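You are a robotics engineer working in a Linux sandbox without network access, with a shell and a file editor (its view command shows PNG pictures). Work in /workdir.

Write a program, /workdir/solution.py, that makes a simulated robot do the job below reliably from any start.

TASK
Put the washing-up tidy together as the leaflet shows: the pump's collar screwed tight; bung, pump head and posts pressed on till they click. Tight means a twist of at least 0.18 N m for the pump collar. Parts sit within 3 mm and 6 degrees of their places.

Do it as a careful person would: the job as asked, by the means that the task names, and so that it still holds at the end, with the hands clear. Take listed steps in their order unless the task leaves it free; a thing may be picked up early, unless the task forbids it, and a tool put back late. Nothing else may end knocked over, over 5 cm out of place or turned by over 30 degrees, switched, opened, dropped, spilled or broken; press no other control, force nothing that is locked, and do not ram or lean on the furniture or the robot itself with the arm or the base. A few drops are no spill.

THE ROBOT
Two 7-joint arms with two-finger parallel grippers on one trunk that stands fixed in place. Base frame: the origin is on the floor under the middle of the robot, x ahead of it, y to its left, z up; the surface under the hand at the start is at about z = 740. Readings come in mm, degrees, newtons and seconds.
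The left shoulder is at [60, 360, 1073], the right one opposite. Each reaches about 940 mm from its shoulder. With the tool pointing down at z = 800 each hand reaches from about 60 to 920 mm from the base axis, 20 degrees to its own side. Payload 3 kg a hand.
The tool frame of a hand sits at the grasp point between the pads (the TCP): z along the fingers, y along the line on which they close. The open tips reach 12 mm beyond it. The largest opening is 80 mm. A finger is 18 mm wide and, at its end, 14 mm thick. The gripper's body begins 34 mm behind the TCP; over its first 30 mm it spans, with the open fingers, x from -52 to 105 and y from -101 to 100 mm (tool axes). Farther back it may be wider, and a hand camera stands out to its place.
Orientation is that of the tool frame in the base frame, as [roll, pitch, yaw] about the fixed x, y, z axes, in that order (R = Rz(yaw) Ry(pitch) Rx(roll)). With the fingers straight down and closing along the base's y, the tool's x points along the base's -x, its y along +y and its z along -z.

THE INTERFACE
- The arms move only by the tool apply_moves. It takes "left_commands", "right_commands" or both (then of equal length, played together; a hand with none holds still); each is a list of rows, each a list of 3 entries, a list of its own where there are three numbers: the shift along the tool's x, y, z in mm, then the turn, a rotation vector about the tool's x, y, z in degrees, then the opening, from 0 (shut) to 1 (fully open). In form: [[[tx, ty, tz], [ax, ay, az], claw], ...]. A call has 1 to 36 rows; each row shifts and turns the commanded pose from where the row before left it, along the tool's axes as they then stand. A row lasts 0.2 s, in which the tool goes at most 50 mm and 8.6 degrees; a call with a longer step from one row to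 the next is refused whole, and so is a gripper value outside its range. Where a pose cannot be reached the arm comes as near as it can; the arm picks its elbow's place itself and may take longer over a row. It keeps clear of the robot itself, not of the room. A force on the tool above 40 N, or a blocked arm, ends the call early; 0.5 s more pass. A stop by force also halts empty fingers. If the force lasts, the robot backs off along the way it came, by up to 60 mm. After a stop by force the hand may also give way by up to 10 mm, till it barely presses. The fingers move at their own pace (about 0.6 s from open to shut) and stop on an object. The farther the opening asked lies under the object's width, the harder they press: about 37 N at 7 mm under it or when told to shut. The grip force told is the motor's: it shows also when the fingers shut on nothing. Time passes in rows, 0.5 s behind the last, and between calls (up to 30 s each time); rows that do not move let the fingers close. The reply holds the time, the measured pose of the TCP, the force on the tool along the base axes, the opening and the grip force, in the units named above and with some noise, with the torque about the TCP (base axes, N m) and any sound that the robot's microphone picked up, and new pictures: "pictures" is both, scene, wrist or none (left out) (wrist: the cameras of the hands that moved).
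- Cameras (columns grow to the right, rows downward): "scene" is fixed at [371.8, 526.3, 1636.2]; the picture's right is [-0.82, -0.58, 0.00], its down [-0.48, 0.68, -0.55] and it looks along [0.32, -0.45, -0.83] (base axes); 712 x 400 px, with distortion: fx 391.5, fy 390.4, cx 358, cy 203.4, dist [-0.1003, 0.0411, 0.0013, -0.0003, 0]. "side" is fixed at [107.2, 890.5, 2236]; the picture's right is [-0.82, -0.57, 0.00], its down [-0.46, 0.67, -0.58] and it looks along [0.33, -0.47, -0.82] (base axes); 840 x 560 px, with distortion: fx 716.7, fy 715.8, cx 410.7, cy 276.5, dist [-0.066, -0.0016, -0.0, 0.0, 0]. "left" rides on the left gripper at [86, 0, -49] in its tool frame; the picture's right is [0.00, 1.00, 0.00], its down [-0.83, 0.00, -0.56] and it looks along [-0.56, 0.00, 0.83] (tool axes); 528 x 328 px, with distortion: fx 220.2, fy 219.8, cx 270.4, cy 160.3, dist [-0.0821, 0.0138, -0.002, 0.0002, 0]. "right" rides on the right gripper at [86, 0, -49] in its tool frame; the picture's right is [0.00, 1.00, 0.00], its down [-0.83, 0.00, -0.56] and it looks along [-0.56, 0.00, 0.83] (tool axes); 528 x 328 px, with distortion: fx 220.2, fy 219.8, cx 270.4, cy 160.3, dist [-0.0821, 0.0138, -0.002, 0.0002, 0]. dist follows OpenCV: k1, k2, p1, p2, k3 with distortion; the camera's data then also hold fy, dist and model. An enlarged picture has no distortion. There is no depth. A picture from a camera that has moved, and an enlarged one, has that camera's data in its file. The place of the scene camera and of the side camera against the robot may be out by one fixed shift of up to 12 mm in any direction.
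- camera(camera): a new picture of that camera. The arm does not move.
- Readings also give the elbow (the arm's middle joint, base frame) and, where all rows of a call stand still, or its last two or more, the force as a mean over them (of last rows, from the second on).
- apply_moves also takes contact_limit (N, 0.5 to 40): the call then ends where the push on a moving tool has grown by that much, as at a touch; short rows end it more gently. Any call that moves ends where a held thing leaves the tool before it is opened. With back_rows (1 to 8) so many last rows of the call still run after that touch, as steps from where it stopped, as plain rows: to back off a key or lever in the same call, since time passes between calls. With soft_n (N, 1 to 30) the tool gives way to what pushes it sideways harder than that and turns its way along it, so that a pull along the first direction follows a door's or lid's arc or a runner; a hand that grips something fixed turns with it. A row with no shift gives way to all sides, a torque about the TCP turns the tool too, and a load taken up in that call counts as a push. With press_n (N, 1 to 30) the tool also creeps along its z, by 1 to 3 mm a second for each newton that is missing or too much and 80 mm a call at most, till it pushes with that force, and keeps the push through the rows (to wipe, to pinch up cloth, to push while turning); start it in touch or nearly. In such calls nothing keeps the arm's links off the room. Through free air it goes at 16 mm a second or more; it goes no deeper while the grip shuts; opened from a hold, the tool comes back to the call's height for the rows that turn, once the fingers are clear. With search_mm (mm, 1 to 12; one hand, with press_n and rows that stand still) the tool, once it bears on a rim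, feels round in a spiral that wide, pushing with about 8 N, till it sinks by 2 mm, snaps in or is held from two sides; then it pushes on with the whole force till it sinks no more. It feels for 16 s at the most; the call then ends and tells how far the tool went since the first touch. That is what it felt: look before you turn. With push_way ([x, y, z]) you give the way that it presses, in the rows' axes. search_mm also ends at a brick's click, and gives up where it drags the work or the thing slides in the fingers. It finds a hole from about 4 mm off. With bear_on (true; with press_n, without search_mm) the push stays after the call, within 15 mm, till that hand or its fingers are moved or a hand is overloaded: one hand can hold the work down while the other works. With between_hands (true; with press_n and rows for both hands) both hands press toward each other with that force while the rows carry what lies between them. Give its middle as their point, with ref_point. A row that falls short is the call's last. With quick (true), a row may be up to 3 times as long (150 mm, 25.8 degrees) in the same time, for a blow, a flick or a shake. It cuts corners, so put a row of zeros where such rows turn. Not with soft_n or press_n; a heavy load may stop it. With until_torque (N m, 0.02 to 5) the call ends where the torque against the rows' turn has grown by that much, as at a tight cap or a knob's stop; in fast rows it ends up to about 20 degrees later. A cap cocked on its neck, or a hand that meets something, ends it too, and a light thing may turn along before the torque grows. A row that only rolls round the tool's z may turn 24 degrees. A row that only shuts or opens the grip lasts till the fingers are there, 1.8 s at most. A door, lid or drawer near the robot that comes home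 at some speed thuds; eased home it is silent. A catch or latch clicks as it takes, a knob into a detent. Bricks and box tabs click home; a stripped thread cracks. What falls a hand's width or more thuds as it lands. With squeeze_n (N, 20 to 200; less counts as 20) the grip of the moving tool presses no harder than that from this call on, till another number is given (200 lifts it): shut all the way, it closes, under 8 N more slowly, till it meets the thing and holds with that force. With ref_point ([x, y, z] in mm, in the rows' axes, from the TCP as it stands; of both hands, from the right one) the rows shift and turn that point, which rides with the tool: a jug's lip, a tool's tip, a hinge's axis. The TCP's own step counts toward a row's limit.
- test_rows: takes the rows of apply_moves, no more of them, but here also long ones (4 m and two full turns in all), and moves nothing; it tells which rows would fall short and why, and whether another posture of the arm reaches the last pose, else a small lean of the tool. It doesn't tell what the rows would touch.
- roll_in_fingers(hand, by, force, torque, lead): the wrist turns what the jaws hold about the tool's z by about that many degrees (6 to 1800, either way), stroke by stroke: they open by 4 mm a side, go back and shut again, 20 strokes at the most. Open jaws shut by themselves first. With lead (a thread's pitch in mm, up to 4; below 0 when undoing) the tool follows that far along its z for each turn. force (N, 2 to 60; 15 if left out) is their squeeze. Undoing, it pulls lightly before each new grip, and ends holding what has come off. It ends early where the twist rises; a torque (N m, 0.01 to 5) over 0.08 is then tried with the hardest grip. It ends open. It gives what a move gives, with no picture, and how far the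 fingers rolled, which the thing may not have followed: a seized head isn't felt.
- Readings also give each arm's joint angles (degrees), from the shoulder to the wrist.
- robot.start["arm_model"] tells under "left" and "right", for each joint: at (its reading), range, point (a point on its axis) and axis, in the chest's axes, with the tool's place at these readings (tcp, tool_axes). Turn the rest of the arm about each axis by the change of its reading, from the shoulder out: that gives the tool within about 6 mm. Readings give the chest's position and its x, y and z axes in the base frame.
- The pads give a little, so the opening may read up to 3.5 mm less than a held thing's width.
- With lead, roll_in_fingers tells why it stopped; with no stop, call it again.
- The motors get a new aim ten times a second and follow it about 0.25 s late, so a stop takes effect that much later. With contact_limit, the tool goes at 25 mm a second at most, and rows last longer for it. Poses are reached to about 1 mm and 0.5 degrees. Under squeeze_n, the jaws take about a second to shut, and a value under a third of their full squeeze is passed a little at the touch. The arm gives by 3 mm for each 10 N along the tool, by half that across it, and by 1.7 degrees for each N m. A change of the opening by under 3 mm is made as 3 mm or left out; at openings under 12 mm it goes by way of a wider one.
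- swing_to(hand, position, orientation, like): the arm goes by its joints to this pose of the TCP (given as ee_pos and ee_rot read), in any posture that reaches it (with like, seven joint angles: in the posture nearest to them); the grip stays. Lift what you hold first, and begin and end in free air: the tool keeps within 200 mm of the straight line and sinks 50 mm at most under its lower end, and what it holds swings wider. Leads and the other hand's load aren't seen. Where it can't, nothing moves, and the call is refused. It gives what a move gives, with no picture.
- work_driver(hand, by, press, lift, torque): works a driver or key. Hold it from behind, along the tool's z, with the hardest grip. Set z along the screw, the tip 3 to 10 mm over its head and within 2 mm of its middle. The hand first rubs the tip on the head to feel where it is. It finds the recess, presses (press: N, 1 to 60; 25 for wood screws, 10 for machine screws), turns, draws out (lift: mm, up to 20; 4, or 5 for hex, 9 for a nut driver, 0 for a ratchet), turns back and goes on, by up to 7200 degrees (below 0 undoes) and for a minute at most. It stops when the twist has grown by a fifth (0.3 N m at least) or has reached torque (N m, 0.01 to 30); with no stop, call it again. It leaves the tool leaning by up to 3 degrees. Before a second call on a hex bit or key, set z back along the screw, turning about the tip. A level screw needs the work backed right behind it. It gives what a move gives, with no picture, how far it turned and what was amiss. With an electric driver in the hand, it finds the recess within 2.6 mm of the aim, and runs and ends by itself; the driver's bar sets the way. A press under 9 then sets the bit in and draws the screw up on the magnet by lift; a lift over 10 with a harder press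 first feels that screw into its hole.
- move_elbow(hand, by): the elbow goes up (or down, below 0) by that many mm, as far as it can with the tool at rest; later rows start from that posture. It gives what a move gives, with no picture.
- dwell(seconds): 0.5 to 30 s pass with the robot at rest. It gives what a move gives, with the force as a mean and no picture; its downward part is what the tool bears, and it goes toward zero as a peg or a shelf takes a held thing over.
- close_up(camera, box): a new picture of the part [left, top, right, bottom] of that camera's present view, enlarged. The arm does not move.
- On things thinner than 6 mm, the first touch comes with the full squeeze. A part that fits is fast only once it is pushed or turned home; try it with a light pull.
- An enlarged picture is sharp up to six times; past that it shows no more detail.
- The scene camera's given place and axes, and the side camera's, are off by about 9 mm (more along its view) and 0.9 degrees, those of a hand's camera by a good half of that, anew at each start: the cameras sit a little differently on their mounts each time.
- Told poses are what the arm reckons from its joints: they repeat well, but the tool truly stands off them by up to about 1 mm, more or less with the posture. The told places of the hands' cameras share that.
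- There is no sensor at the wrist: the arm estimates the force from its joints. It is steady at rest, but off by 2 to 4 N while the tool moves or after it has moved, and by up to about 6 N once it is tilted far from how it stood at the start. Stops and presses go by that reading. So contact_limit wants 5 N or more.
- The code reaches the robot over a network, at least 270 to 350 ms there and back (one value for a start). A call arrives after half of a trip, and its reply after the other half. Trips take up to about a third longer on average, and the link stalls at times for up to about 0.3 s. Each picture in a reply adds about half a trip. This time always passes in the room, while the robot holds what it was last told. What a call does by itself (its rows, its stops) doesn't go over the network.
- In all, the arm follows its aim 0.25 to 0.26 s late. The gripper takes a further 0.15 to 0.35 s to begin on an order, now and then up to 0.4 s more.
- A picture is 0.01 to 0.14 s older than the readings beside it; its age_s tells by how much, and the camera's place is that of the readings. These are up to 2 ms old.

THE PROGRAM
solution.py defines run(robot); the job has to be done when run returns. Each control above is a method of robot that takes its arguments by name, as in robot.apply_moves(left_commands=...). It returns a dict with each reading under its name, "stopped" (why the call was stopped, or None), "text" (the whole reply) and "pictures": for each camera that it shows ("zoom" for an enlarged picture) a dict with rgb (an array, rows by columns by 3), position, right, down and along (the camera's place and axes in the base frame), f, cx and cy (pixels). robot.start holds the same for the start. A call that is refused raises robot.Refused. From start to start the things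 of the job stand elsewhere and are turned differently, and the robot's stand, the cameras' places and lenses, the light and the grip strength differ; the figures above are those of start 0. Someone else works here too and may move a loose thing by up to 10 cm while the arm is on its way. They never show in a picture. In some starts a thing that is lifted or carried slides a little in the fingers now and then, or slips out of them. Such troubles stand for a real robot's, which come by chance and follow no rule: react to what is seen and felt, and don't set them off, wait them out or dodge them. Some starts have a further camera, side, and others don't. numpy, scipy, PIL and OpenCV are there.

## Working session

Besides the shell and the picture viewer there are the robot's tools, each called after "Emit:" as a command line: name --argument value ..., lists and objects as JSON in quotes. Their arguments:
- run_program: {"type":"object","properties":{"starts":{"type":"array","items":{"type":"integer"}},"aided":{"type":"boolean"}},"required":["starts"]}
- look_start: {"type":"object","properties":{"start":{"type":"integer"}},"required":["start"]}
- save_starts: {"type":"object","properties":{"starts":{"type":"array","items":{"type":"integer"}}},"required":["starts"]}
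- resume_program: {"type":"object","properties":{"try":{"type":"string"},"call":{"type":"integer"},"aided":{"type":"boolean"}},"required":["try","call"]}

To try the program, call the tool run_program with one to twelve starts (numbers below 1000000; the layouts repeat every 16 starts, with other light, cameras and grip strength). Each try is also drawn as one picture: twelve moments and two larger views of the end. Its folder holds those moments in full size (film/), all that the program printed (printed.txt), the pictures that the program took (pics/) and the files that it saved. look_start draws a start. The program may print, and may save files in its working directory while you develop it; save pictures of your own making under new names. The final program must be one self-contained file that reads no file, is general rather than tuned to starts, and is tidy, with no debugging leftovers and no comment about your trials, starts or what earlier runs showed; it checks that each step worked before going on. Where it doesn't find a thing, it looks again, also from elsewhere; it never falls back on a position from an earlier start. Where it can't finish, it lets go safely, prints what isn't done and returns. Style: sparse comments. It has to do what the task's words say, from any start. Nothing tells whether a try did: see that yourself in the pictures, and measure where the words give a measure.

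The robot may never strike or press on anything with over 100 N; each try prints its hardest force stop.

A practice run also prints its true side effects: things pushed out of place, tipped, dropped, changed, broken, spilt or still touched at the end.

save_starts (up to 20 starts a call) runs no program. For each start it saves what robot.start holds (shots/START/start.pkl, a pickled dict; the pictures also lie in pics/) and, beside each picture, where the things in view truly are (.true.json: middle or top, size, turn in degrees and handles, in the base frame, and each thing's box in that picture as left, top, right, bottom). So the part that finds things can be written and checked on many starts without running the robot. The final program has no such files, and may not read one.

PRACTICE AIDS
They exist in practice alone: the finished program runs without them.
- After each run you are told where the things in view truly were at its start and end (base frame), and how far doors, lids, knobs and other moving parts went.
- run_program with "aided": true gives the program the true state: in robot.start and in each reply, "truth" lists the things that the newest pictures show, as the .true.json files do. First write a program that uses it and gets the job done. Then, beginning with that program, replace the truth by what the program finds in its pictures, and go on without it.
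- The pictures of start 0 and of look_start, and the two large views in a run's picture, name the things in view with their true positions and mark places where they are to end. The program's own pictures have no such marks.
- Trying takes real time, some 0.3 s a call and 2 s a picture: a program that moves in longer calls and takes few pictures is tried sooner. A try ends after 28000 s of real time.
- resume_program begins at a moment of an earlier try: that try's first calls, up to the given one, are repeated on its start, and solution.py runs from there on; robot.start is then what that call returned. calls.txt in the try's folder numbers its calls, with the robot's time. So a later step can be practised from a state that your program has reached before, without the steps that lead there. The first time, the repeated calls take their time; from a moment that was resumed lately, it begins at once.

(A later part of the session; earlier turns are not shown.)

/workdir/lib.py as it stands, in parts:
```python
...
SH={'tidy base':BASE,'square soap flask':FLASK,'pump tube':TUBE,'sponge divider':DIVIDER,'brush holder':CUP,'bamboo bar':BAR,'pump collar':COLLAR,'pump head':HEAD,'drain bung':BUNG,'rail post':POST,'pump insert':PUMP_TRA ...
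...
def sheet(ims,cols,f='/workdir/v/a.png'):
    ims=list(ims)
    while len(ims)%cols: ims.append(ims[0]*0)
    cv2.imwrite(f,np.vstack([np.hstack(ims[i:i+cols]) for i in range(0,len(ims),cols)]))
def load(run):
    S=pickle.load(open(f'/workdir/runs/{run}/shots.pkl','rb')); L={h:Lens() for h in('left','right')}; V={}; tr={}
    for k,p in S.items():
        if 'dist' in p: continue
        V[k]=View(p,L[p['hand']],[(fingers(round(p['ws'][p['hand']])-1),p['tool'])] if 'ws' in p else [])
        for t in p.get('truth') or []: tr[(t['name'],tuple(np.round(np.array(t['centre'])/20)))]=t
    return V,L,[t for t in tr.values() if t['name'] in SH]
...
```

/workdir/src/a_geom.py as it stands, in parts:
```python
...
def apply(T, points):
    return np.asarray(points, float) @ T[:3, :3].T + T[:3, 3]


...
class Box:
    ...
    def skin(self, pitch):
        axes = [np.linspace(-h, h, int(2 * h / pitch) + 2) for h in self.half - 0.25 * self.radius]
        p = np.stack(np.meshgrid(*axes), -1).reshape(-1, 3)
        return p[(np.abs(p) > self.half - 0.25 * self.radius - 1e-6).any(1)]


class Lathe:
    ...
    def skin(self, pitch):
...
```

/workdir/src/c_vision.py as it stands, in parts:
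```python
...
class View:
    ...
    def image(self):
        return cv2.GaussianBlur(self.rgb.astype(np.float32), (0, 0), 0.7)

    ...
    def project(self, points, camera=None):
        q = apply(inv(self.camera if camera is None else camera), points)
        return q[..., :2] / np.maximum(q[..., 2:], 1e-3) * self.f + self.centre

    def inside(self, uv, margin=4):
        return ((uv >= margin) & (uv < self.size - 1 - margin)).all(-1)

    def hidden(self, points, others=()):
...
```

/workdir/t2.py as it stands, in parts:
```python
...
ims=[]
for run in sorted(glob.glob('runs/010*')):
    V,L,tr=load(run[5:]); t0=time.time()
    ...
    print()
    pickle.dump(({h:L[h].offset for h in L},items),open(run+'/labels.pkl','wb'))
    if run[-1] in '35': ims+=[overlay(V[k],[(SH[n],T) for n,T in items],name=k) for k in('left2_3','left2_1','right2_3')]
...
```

```bash
cd /workdir && cat tt.py && python3 tt.py | cut -c1-900 | head -60; cat e4.py e1.py
```

```text
import json,glob,pickle
for s in range(16):
    d=pickle.load(open(f'shots/{s}/start.pkl','rb'))
    print('---',s,list(d['pictures']),d['left_ee_pos'],d['right_ee_pos'],d['chest position'],d['pictures']['scene']['position'])
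    seen={}
    for f in glob.glob(f'shots/{s}/pics/*.true.json'):
        for t in json.load(open(f))['things']:
            seen[(t['name'],tuple(t['centre']))]=t
    for k,t in sorted(seen.items()):
        print('  %-20s'%t['name'],[int(v) for v in t['centre']],[int(v) for v in t['size']],int(t['yaw']),t['tilt'],[int(v) for v in t['foot_top_z']], {a:b for a,b in t.items() if a not in('name','centre','size','yaw','tilt','foot_top_z','box')} or '')
--- 0 ['scene', 'right', 'left', 'side'] [451.4, 281.3, 1069.0] [609.7, -274.6, 1016.5] [0.0, 0.0, 1073.1] [ 371.8  526.3 1636.2]
  bamboo bar           [725, -43, 746] [236, 18, 12] 2 0 [740, 752] 
  brush holder         [821, -193, 784] [52, 52, 78] -98 0 [745, 823] 
  drain bung           [772, 405, 754] [18, 18, 26] -176 96 [743, 764] 
  pump collar          [731, 508, 754] [36, 36, 18] 165 0 [745, 763] 
  pump head            [708, 452, 759] [26, 52, 28] -100 0 [745, 773] 
  pump tube            [827, 386, 809] [27, 27, 120] -100 0 [749, 869] 
  rail insert          [739, -242, 749] [255, 250, 19] -98 0 [740, 759] 
  rail post            [820, -340, 827] [13, 13, 163] -98 0 [746, 909] 
  rail post            [828, -285, 827] [13, 13, 163] -98 0 [746, 909] 
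  sponge divider       [718, -279, 777] [12, 62, 64] -98 0 [745, 809] 
  sponge divider       [730, -200, 777] [12, 62, 64] -98 0 [745, 809] 
  square soap flask    [853, 253, 788] [56, 56, 96] -67 0 [740, 836] 
  tidy base            [735, 61, 758] [260, 120, 37] -176 0 [740, 777] 
--- 1 ['scene', 'right', 'left', 'side'] [605.2, 262.7, 1039.2] [511.1, -249.1, 1082.6] [0.0, 0.0, 1073.2] [ 828.6  576.8 1629.3]
  bamboo bar           [496, -129, 751] [236, 18, 12] -30 3 [740, 763] 
  brush holder         [771, -197, 784] [52, 52, 78] -82 0 [745, 823] 
  drain bung           [694, 348, 754] [18, 18, 26] 68 96 [743, 764] 
  pump collar          [674, 470, 754] [36, 36, 18] -94 0 [745, 763] 
  pump head            [645, 373, 759] [26, 52, 28] -180 0 [745, 773] 
  pump insert          [699, 408, 785] [210, 230, 91] -94 0 [740, 831] 
  pump tube            [770, 352, 809] [27, 27, 120] -94 0 [749, 869] 
  rail insert          [705, -267, 749] [255, 250, 19] -82 0 [740, 759] 
  rail post            [803, -284, 827] [13, 13, 163] -82 0 [746, 909] 
  rail post            [811, -338, 827] [13, 13, 163] -82 0 [746, 909] 
  sponge divider       [684, -230, 777] [12, 62, 64] -82 0 [745, 809] 
  sponge divider       [696, -309, 777] [12, 62, 64] -82 0 [745, 809] 
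  square soap flask    [937, 161, 788] [56, 56, 96] -164 0 [740, 836] 
  tidy base            [710, 35, 758] [260, 120, 37] 81 0 [740, 777] 
--- 2 ['scene', 'right', 'left', 'side'] [569.4, 379.7, 1038.4] [646.5, -175.9, 996.7] [-0.0, -0.1, 1073.2] [ 772.9  666.  1579.2]
  bamboo bar           [551, -184, 758] [236, 18, 12] -98 0 [752, 764] 
  brush holder         [729, -147, 784] [52, 52, 78] -98 0 [745, 823] 
  drain bung           [628, 454, 754] [18, 18, 26] 19 96 [740, 767] 
  pump collar          [684, 501, 754] [36, 36, 18] 117 0 [745, 763] 
  pump head            [611, 483, 759] [26, 52, 28] -95 0 [745, 773] 
  pump insert          [650, 500, 785] [210, 230, 91] -90 0 [740, 831] 
  pump tube            [725, 450, 809] [27, 27, 120] -90 0 [749, 869] 
  rail insert          [647, -197, 749] [255, 250, 19] -98 0 [740, 759] 
  rail post            [730, -293, 827] [13, 13, 163] -98 0 [746, 909] 
  rail post            [737, -239, 827] [13, 13, 163] -98 0 [746, 909] 
  sponge divider       [627, -234, 777] [12, 62, 64] -98 0 [745, 809] 
  sponge divider       [637, -155, 777] [12, 62, 64] -98 0 [745, 809] 
  square soap flask    [666, 293, 788] [56, 56, 96] -114 0 [740, 836] 
  tidy base            [660, 104, 758] [260, 120, 37] 144 0 [740, 777] 
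  tidy leaflet         [921, 20, 873] [420, 193, 265] -91 0 [740, 1005] 
--- 3 ['scene', 'right', 'left', 'side'] [647.0, 126.2, 994.6] [565.6, -341.6, 992.0] [0.1, 0.0, 1073.0] [ 529.4 -703.8 1552.5]
  bamboo bar           [572, -297, 752] [236, 18, 12] -5 3 [740, 763] 
  brush holder         [838, -344, 784] [52, 52, 78] -96 0 [745, 823] 
  drain bung           [753, 242, 754] [18, 18, 26] 41 96 [743, 764] 
  pump collar          [728, 368, 754] [36, 36, 18] -96 0 [745, 763] 
  pump head            [803, 352, 759] [26, 52, 28] 125 0 [745, 773] 
  pump insert          [751, 305, 785] [210, 230, 91] -96 0 [740, 831] 
  pump tube            [820, 247, 809] [27, 27, 120] -96 0 [749, 869] 
  rail insert          [758, -397, 749] [255, 250, 19] -96 0 [740, 759] 
  rail post            [844, -490, 827] [13, 13, 163] -96 0 [746, 909] 
  rail post            [850, -436, 827] [13, 13, 163] -96 0 [746, 909] 
  sponge divider       [739, -435, 777] [12, 62, 64] -96 0 [745, 809] 
  sponge divider       [747, -355, 777] [12, 62, 64] -96 0 [745, 809] 
  square soap flask    [948, 182, 788] [56, 56, 96] -121 0 [740, 836] 
  tidy base            [700, 2, 758] [260, 120, 37] -131 0 [740, 777] 
def run(robot):
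    x=X(robot); L='left'; x.G[L]=0
    def tr():
        r=robot.camera(camera='scene'); return [(t['name'][-5:],t['yaw']) for t in r['truth'] if any(n in t['name'] for n in('collar','base','flask'))]
    x.grip(L,0)
    for i in range(30):
        x.rows(L,[[[0,0,0],[0,0,2],0],x.still(L),x.still(L)]); r=x.r
        print(i,r['left_ee_rot'][2],r['left_wrist_torque'],r['left_force'],r.get('heard',''),tr() if i%2 else '')
    x.grip(L,56); print(tr())
def run(robot):
    x=X(robot)
    try: job(x,robot)
    except Lost: print('LOST')
    finally: x.save()
def job(x,robot):
    L,R='left','right'
    B=shift(596.1,-48.25,740)@turn('z',-3.15)
    def at(u,v,w): return apply(B,[u,v,w])
    def show(name,h,yaw,depth,ks,under=None,pitch=0):
        o=R if h==L else L; s=1 if h==L else -1
        x.r=robot.dwell(seconds=1); x.rep(h,'held')
        x.go(h,P([450,s*60,1050],yaw,pitch)); x.go(o,P([450,-s*70,1060],90*s,50),80,v=45)
        for i,a in enumerate([0,-s*90]):
            if a: x.go(h,P([450,s*60,1050],yaw+a,pitch))
            for j,(d,k) in enumerate(zip(depth,ks)):
                x.zoom(f'{name}_o{i}{j}',o,[450,s*60,1050-d],k)
                if i==0: x.zoom(f'{name}_h{j}',h,[450,s*60,1050-d],max(1,k*.6))
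        if under:
            x.go(o,P([450,-s*20,1050-under],90*s,85),80); x.zoom(f'{name}_u',o,[450,s*60,1050-under],4); x.go(o,P([450,-s*70,1060],90*s,50))
        x.go(o,P([400,-s*300,1060],0,0),v=45); x.go(h,P([450,s*60,1000],yaw,pitch))
    def pick(h,p,yaw,w,zz=1000,pitch=0):
        x.go(h,P([p[0],p[1],zz],yaw,pitch),w,v=45); x.go(h,P(np.add(p,[0,0,30]),yaw,pitch)); x.fine(h,P(p,yaw,pitch)); x.grip(h,0); x.up(h,p[2]+20,v=8); x.up(h,zz)
    def over(h,p,yaw,pitch=0):
        x.go(h,P([p[0],p[1],1000],yaw,pitch)); x.go(h,P(p+[0,0,15],yaw,pitch)); x.fine(h,P(p,yaw,pitch))
    x.truth(['base','flask'])
    x.go(R,P([400,-300,1060]),v=45)
    pick(L,[854.3,213,810],6,80,pitch=15); show('flask',L,6,[20],[1.7],70,pitch=15)
    over(L,at(-90,-12.3,36+70+4),-3.15,15); x.down(L,35); x.press(L,5); x.relax(L); x.grip(L,75); x.up(L,1000); x.truth(['flask'])
    pick(L,[713.3,250,749+100],0,40)
    over(L,at(-90,-12.3,12.5+95+100+4),0); x.down(L,100,st=4); x.press(L,5); x.relax(L); x.grip(L,40); x.up(L,1000); x.truth(['tube'])
    pick(L,[615.6,344.3,759],0,56); show('collar',L,0,[5],[5],14)
    over(L,at(-90,-12.3,12.5+95+38+14+4),60); x.down(L,60); x.press(L,5); x.truth(['collar'])
    for i in range(14):
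        x.rows(L,[[[0,0,0],[0,0,10],0]]*12,'turn',press_n=5,until_torque=.25)
        if x.r['stopped']: break
        x.rows(L,[[[0,0,0],[0,0,0],.6]]*4+[[[0,0,0],[0,0,-20],.6]]*6+[[[0,0,0],[0,0,0],0]]*4,'back')
    x.r=robot.dwell(seconds=1); x.rep(L,'tight'); x.aim[L]=x.at(L)
    x.grip(L,56); x.up(L,1000); x.truth(['collar','base','flask','tube'])
    pick(L,[643,239.6,769],-86,40); show('head',L,-86+90,[10],[4],24)
    over(L,at(-90,-12.3,12.5+95+38+24+4),-93.15); x.down(L,24)
    for f in(5,10,15,20,25): x.press(L,f)
    x.relax(L); x.grip(L,44); x.up(L,1000); x.truth(['head'])
    x.go(L,P([400,300,1060]),v=45)
    pick(R,[603.1,-354.4,745+60],8,36); show('div',R,8,[25],[2.7],60)
    over(R,np.array([603.1,-354.4,745+60+16]),8); x.down(R,20); x.grip(R,36); x.up(R,1000)
    pick(R,[722.2,-408.9,746+138],98,36,1020); show('post',R,0,[-10,60,128],[4,4,4],138)
    over(R,at(107.6,43,26.5+138+4),0); x.down(R,24)
    for f in(5,10,15,20,25): x.press(R,f)
    x.relax(R); x.grip(R,36); x.up(R,1000); x.truth(['post'])
    pick(R,[729.4,-463.3,746+138],8,36,1020)
    over(R,at(-107.6,43,26.5+138+4),0); x.down(R,24)
    for f in(5,10,15,20,25): x.press(R,f)
    x.relax(R); x.grip(R,36); x.up(R,1000); x.truth(['post'])
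    pick(R,[466,-253,754.],18,40); x.go(R,P([450,-60,1050],0)); x.go(L,P([560,40,1060],-90,50),v=45)
    x.zoom('bar_o',L,[558,-60,1042],4); x.go(L,P([560,20,1042],-90,85)); x.zoom('bar_u',L,[558,-60,1042],4);  x.go(L,P([560,40,1060],-90,50)); x.go(L,P([400,300,1060]),v=45)
    x.zoom('bar_h',R,[400,-60,1042],1)
    over(R,at(0,43,26.5+150+14+4),-3.15); x.zoom('bar_h2',R,at(-107,43,180),2); x.down(R,24); x.press(R,5); x.press(R,10); x.relax(R); x.grip(R,40); x.up(R,1050); x.truth(['bar','post','base'])
    for i,(yaw,pit) in enumerate([(0,20),(70,30),(130,30)]):
        C=P([0,0,0],yaw,pit)@shift(86,0,-49)@turn('y',-34.2); x.go(R,shift(*(at(0,0,90)-C[:3,3]-C[:3,2]*330))@P([0,0,0],yaw,pit))
        x.zoom(f'all{i}',R,at(0,0,90),1.8); x.zoom(f'pump{i}',R,at(-90,-12,125),6)Exception ignored on flushing sys.stdout:
BrokenPipeError: [Errno 32] Broken pipe
```

View /workdir/start0/pics/000_side.png

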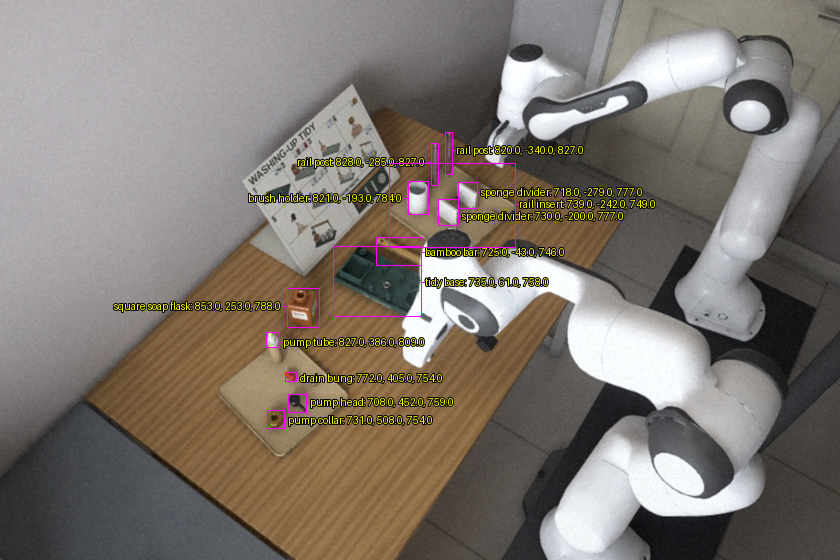

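View /workdir/v/a.png

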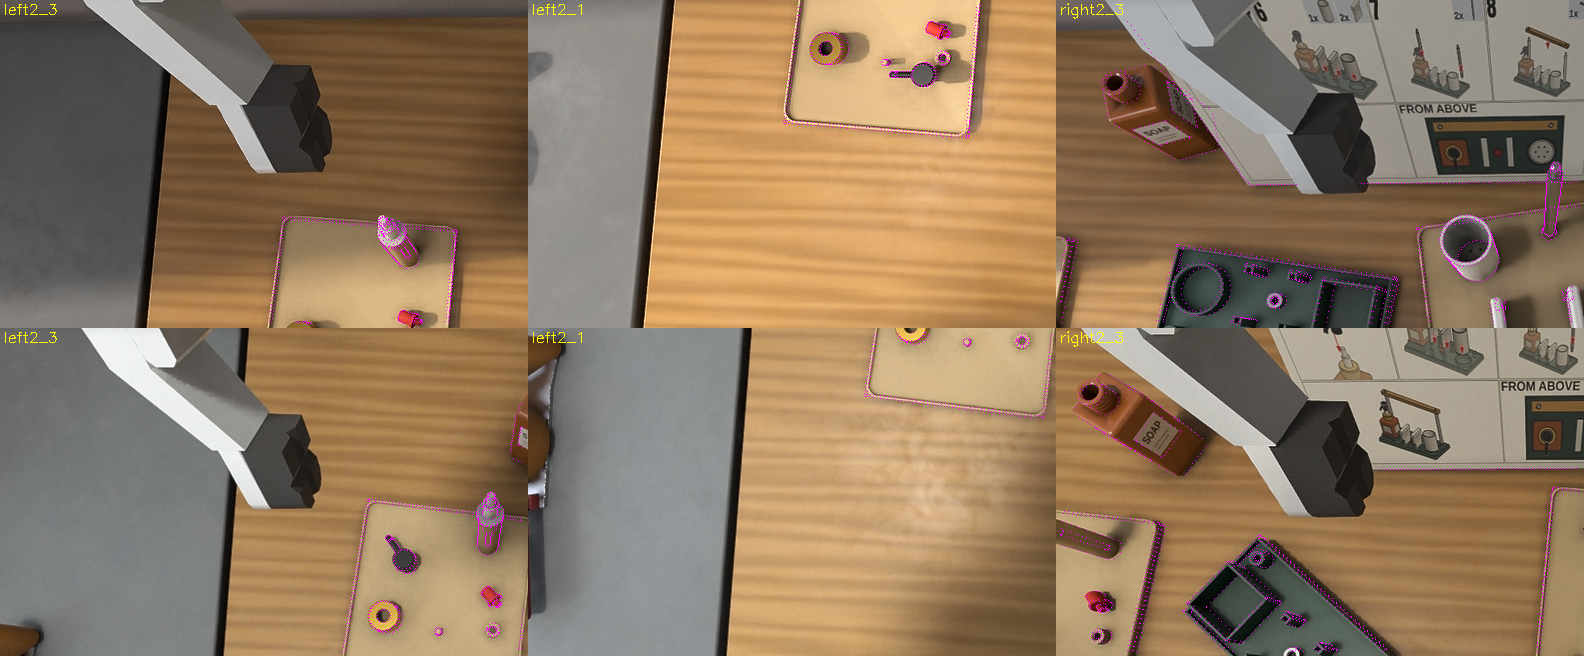

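```bash
cd /workdir && cat > tt2.py <<'E'
import json,glob,pickle
ab={'bamboo bar':'bar','brush holder':'cup','drain bung':'bung','pump collar':'col','pump head':'head','pump insert':'PT','pump tube':'tube','rail insert':'RT','rail post':'post','sponge divider':'div','square soap flask':'fl','tidy base':'BASE','tidy leaflet':'lf'}
for s in range(16):
    seen={}
    for f in glob.glob(f'shots/{s}/pics/*.true.json'):
        for t in json.load(open(f))['things']: seen[(t['name'],tuple(t['centre']))]=t
    print(s,' '.join('%s%d,%d/%d%s'%(ab[t['name']],t['centre'][0],t['centre'][1],t['yaw'],'t%d'%t['tilt'] if t['tilt'] else '')+('z%d'%t['centre'][2] if ab[t['name']] in('bar','head','bung','cup') else '') for k,t in sorted(seen.items()) if t['name'] in ab and ab[t['name']] not in('div','tube')))
d=pickle.load(open('shots/0/start.pkl','rb')); print(d['arm_model'])
E
python3 tt2.py
```

```text
0 bar725,-43/2z746 cup821,-193/-98z784 bung772,405/-176t96z754 col731,508/165 head708,452/-100z759 RT739,-242/-98 post820,-340/-98 post828,-285/-98 fl853,253/-67 BASE735,61/-176
1 bar496,-129/-30t3z751 cup771,-197/-82z784 bung694,348/68t96z754 col674,470/-94 head645,373/-180z759 PT699,408/-94 RT705,-267/-82 post803,-284/-82 post811,-338/-82 fl937,161/-164 BASE710,35/81
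2 bar551,-184/-98z758 cup729,-147/-98z784 bung628,454/19t96z754 col684,501/117 head611,483/-95z759 PT650,500/-90 RT647,-197/-98 post730,-293/-98 post737,-239/-98 fl666,293/-114 BASE660,104/144 lf921,20/-91
3 bar572,-297/-5t3z752 cup838,-344/-96z784 bung753,242/41t96z754 col728,368/-96 head803,352/125z759 PT751,305/-96 RT758,-397/-96 post844,-490/-96 post850,-436/-96 fl948,182/-121 BASE700,2/-131
4 bar560,-30/-154z755 cup705,-83/-90z784 bung696,495/-1t96z754 col611,560/-88 head591,495/-88z759 PT644,502/-88 RT631,-144/-90 post726,-228/-90 post726,-173/-90 fl891,578/57 BASE605,201/52
5 bar606,-293/-87z758 cup507,-14/86z779 bung684,331/-92z759 col731,461/179 head705,376/82z759 PT716,398/-92 RT703,-289/-87 post799,-314/-87 post802,-369/-87 fl871,498/-168 BASE734,73/-82
6 bar579,-213/-81z758 cup703,-98/-167z784 bung727,459/-12t96z754 col715,550/-157 head665,492/-80z759 RT675,-197/-81 post774,-211/-81 post783,-266/-81 fl918,288/-100 BASE658,206/52
7 bar574,-279/-92z758 cup368,-39/-122z779 bung623,361/111t97z754 col623,469/-93 head596,406/-93z759 PT649,408/-93 RT671,-281/-92 post764,-369/-92 post766,-314/-92 fl816,243/38 BASE656,95/14 lf915,-125/-90
8 bar466,-253/18z746 cup697,-180/-118z779 bung608,235/-92z759 col616,344/6 head644,227/4z759 PT639,303/-92 RT624,-392/-82 post722,-409/-82 post729,-463/-82 fl854,213/6 BASE596,-48/-3
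9 bar474,-89/179t3z752 cup454,-3/161z779 bung668,401/8t96z754 col697,501/19 head632,452/-94z759 PT639,441/-89 RT641,-220/-101 post719,-321/-101 post729,-267/-101 fl889,409/157 BASE664,116/-97 lf915,-75/-90
10 bar673,-238/-87z758 cup484,-39/42z779 bung797,449/59t96z754 col789,508/-128 head697,475/26z759 PT750,450/-90 RT770,-233/-87 post866,-257/-87 post869,-312/-87 fl917,542/72 BASE706,94/-35
11 bar621,-217/-79z758 cup676,-50/161z779 bung801,446/-90t96z754 col707,509/-113 head697,445/-90z759 PT750,450/-90 RT716,-199/-79 post815,-210/-79 post826,-264/-79 fl887,205/-151 BASE685,154/147
12 bar580,-156/-95z758 cup818,61/2z779 bung717,480/-60t96z754 col695,557/14 head651,452/-91z759 PT708,502/-93 RT676,-163/-95 post764,-255/-95 post769,-201/-95 fl527,308/-23 BASE679,161/97
13 bar669,-164/-14t4z755 cup846,-8/23z779 bung773,375/-154t96z753 col713,464/-113 head708,349/-115z759 PT766,405/-90 RT762,-275/-84 post860,-294/-84 post866,-349/-84 fl885,255/62 BASE722,75/97
14 bar536,-356/-78z758 cup671,-228/-96z784 bung647,338/-17t96z753 col611,409/-79 head673,411/-88z759 PT651,356/-79 RT631,-337/-78 post731,-347/-78 post742,-401/-78 fl526,179/1 BASE623,-3/0
15 bar521,-229/-100z758 cup677,-54/-86z779 bung627,412/-170t96z754 col677,499/-152 head610,455/-101z759 PT663,450/-101 RT617,-245/-100 post697,-345/-100 post706,-291/-100 fl742,485/-101 BASE596,146/-71 lf915,-75/-90
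{'left': {'at': [4.89, -26.03, 6.07, 145.37, 3.06, 60.55, 8.87], 'range': [[-164.0, 164.0], [-99.0, 99.0], [-164.0, 164.0], [6.0, 174.0], [-164.0, 164.0], [-33.0, 179.0], [-209.0, 119.0]], 'point': [[60.0, 360.0, 0.0], [60.0, 360.0, 0.0], [-78.2, 371.8, 283.9], [-5.5, 356.8, 319.9], [364.3, 294.8, 203.0], [364.3, 294.8, 203.0], [451.3, 281.3, 96.0]], 'axis': [[0.0, 0.0, -1.0], [0.0852, 0.9964, 0.0], [0.4373, -0.0374, -0.8985], [0.1794, 0.9827, 0.0464], [-0.8606, 0.1339, 0.4914], [0.1538, 0.9881, -0.0001], [-0.0003, 0.0001, 1.0]], 'slides': [False, False, False, False, False, False, False], 'tcp': [451.3, 281.3, -4.0], 'tool_axes': [[-1.0, -0.0004, -0.0003], [-0.0004, 1.0, -0.0001], [0.0003, -0.0001, -1.0]]}, 'right': {'at': [5.36, 4.8, 3.5, 120.97, -0.35, 54.25, 9.06], 'range': [[-164.0, 164.0], [-99.0, 99.0], [-164.0, 164.0], [6.0, 174.0], [-164.0, 164.0], [-33.0, 179.0], [-209.0, 119.0]], 'point': [[60.0, -360.0, 0.0], [60.0, -360.0, 0.0], [86.4, -357.5, 314.9], [167.6, -344.8, 308.0], [523.0, -288.7, 150.5], [523.0, -288.7, 150.5], [609.9, -274.8, 43.5]], 'axis': [[0.0, 0.0, 1.0], [-0.0934, 0.9956, 0.0], [0.0834, 0.0078, 0.9965], [-0.1539, 0.9881, 0.0051], [0.8013, 0.1278, -0.5845], [-0.1574, 0.9875, 0.0001], [-0.0002, 0.0001, -1.0]], 'slides': [False, False, False, False, False, False, False], 'tcp': [609.8, -274.8, -56.5], 'tool_axes': [[-1.0, 0.0, 0.0002], [0.0, 1.0, 0.0001], [-0.0002, 0.0001, -1.0]]}}
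```

```bash
cd /workdir && cat > t3.py <<'E'
from lib import *
def logc(rgb):
    l=np.log(rgb.astype(np.float32)+6); return np.stack([l[...,0]-l[...,1],l[...,1]-l[...,2],l.mean(-1)],-1)
data={}
for run in sorted(glob.glob('runs/010*')):
    V,L,tr=load(run[5:]); off,items=pickle.load(open(run+'/labels.pkl','rb'))
    for h in L: L[h].offset=off[h]
    allit=[(SH[n],T) for n,T in items]
    for h in L:
        vs=[v for k,v in V.items() if k.startswith(h) and '_' in k]
        g=np.stack(np.meshgrid(np.arange(400,900,8),np.arange(-450,650,8),[740.]),-1).reshape(-1,3)
        px=[]
        for v in vs:
            uv=v.project(g); k=v.inside(uv); k[k]=~v.hidden(g[k],allit); u,w=np.round(uv[k]).astype(int).T; px.append(logc(v.image[w,u]))
        px=np.vstack(px); wood=np.median(px,0); print(run[-2:],h,wood,np.percentile(px[:,2],[5,95]))
        data.setdefault('wood',[]).append(px-wood)
        for n,T in items:
            if n=='tidy leaflet': continue
            for v in vs:
                m=np.zeros((328,528),np.uint8)
                for hu in SH[n].hulls: cv2.fillConvexPoly(m,cv2.convexHull(np.int32(np.round(v.project(apply(T,hu))))),1)
                m=cv2.erode(m,np.ones((3,3)))
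                if not m.any(): continue
                p=apply(T,SH[n].skin(6 if 'insert' in n or 'base' in n else 2)); uv=v.project(p); k=v.inside(uv); k[k]=~v.hidden(p[k],allit)
                u,w=np.round(uv[k]).astype(int).T; k=m[w,u]>0
                data.setdefault(n,[]).append(logc(v.image[w[k],u[k]])-wood)
ims=[]
for n,d in data.items():
    d=np.vstack(d); print('%-18s'%n,len(d),*[np.percentile(d[:,i],[10,50,90]) for i in range(3)])
    two=[]
    for a,b,ra,rb in((0,1,(-.9,1.1),(-1,1)),(0,2,(-.9,1.1),(-2,1.2))):
        H=np.histogram2d(d[:,b],d[:,a],100,[rb,ra])[0][::-1]; im=cv2.applyColorMap(np.uint8(255*(H/H.max())**.4),cv2.COLORMAP_INFERNO); im=cv2.resize(im,None,fx=2,fy=2,interpolation=0)
        im[:,90]=120; im[100 if b==1 else 75]=120; cv2.putText(im,n,(3,14),0,.5,(0,255,255),1); two.append(im)
    ims.append(np.hstack(two))
sheet(ims,4)
E
python3 t3.py
```

```text
32 left [0.28 0.41 4.74] [4.34 5.17]
32 right [0.27 0.36 4.67] [4.34 4.92]
33 left [0.3  0.45 4.69] [4.22 5.11]
33 right [0.26 0.37 4.6 ] [4.23 5.06]
34 left [0.26 0.42 4.77] [4.36 5.18]
34 right [0.24 0.39 4.74] [4.37 5.02]
35 left [0.25 0.41 4.78] [4.3  5.09]
35 right [0.26 0.4  4.71] [4.23 4.92]
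36 left [0.3  0.48 4.67] [4.25 4.95]
36 right [0.3  0.46 4.74] [4.27 4.99]
37 left [0.26 0.39 4.78] [4.39 5.12]
37 right [0.25 0.34 4.7 ] [4.33 4.93]
38 left [0.3  0.5  4.54] [4.17 4.85]
38 right [0.27 0.45 4.47] [4.14 4.77]
39 left [0.24 0.41 4.52] [4.15 4.89]
39 right [0.25 0.41 4.58] [4.15 4.81]
wood               249487 [-0.05  0.    0.03] [-0.1   0.    0.06] [-0.3   0.    0.28]
tidy base          90789 [-0.56 -0.48 -0.32] [-0.34 -0.3  -0.2 ] [-1.31 -0.63 -0.27]
square soap flask  95185 [-0.14  0.2   0.31] [-0.27  0.09  0.39] [-0.95 -0.39  0.2 ]
pump tube          8322 [-0.25 -0.22 -0.16] [-0.39 -0.35 -0.28] [0.05 0.45 0.7 ]
sponge divider     87410 [-0.25 -0.22 -0.16] [-0.4  -0.34 -0.23] [-0.08  0.45  0.7 ]
brush holder       90090 [-0.25 -0.21 -0.13] [-0.39 -0.33 -0.2 ] [-0.44  0.19  0.64]
bamboo bar         99582 [-0.05 -0.01  0.05] [0.01 0.08 0.18] [-0.58 -0.03  0.25]
pump collar        13527 [-0.05  0.01  0.12] [0.23 0.39 0.76] [-0.77 -0.31  0.15]
pump head          10052 [-0.25 -0.16 -0.06] [-0.41 -0.27 -0.05] [-1.22 -0.74 -0.25]
drain bung         5561 [0.39 0.81 0.99] [-0.28 -0.19 -0.04] [-1.13 -0.5  -0.06]
rail post          30251 [-0.17 -0.1  -0.06] [-0.28 -0.11 -0.06] [-0.39 -0.18 -0.  ]
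pump insert        56866 [-0.13 -0.12 -0.05] [-0.17 -0.13 -0.05] [-0.23  0.32  0.48]
rail insert        85378 [-0.12 -0.1  -0.07] [-0.14 -0.1  -0.06] [-0.42  0.06  0.25]
```

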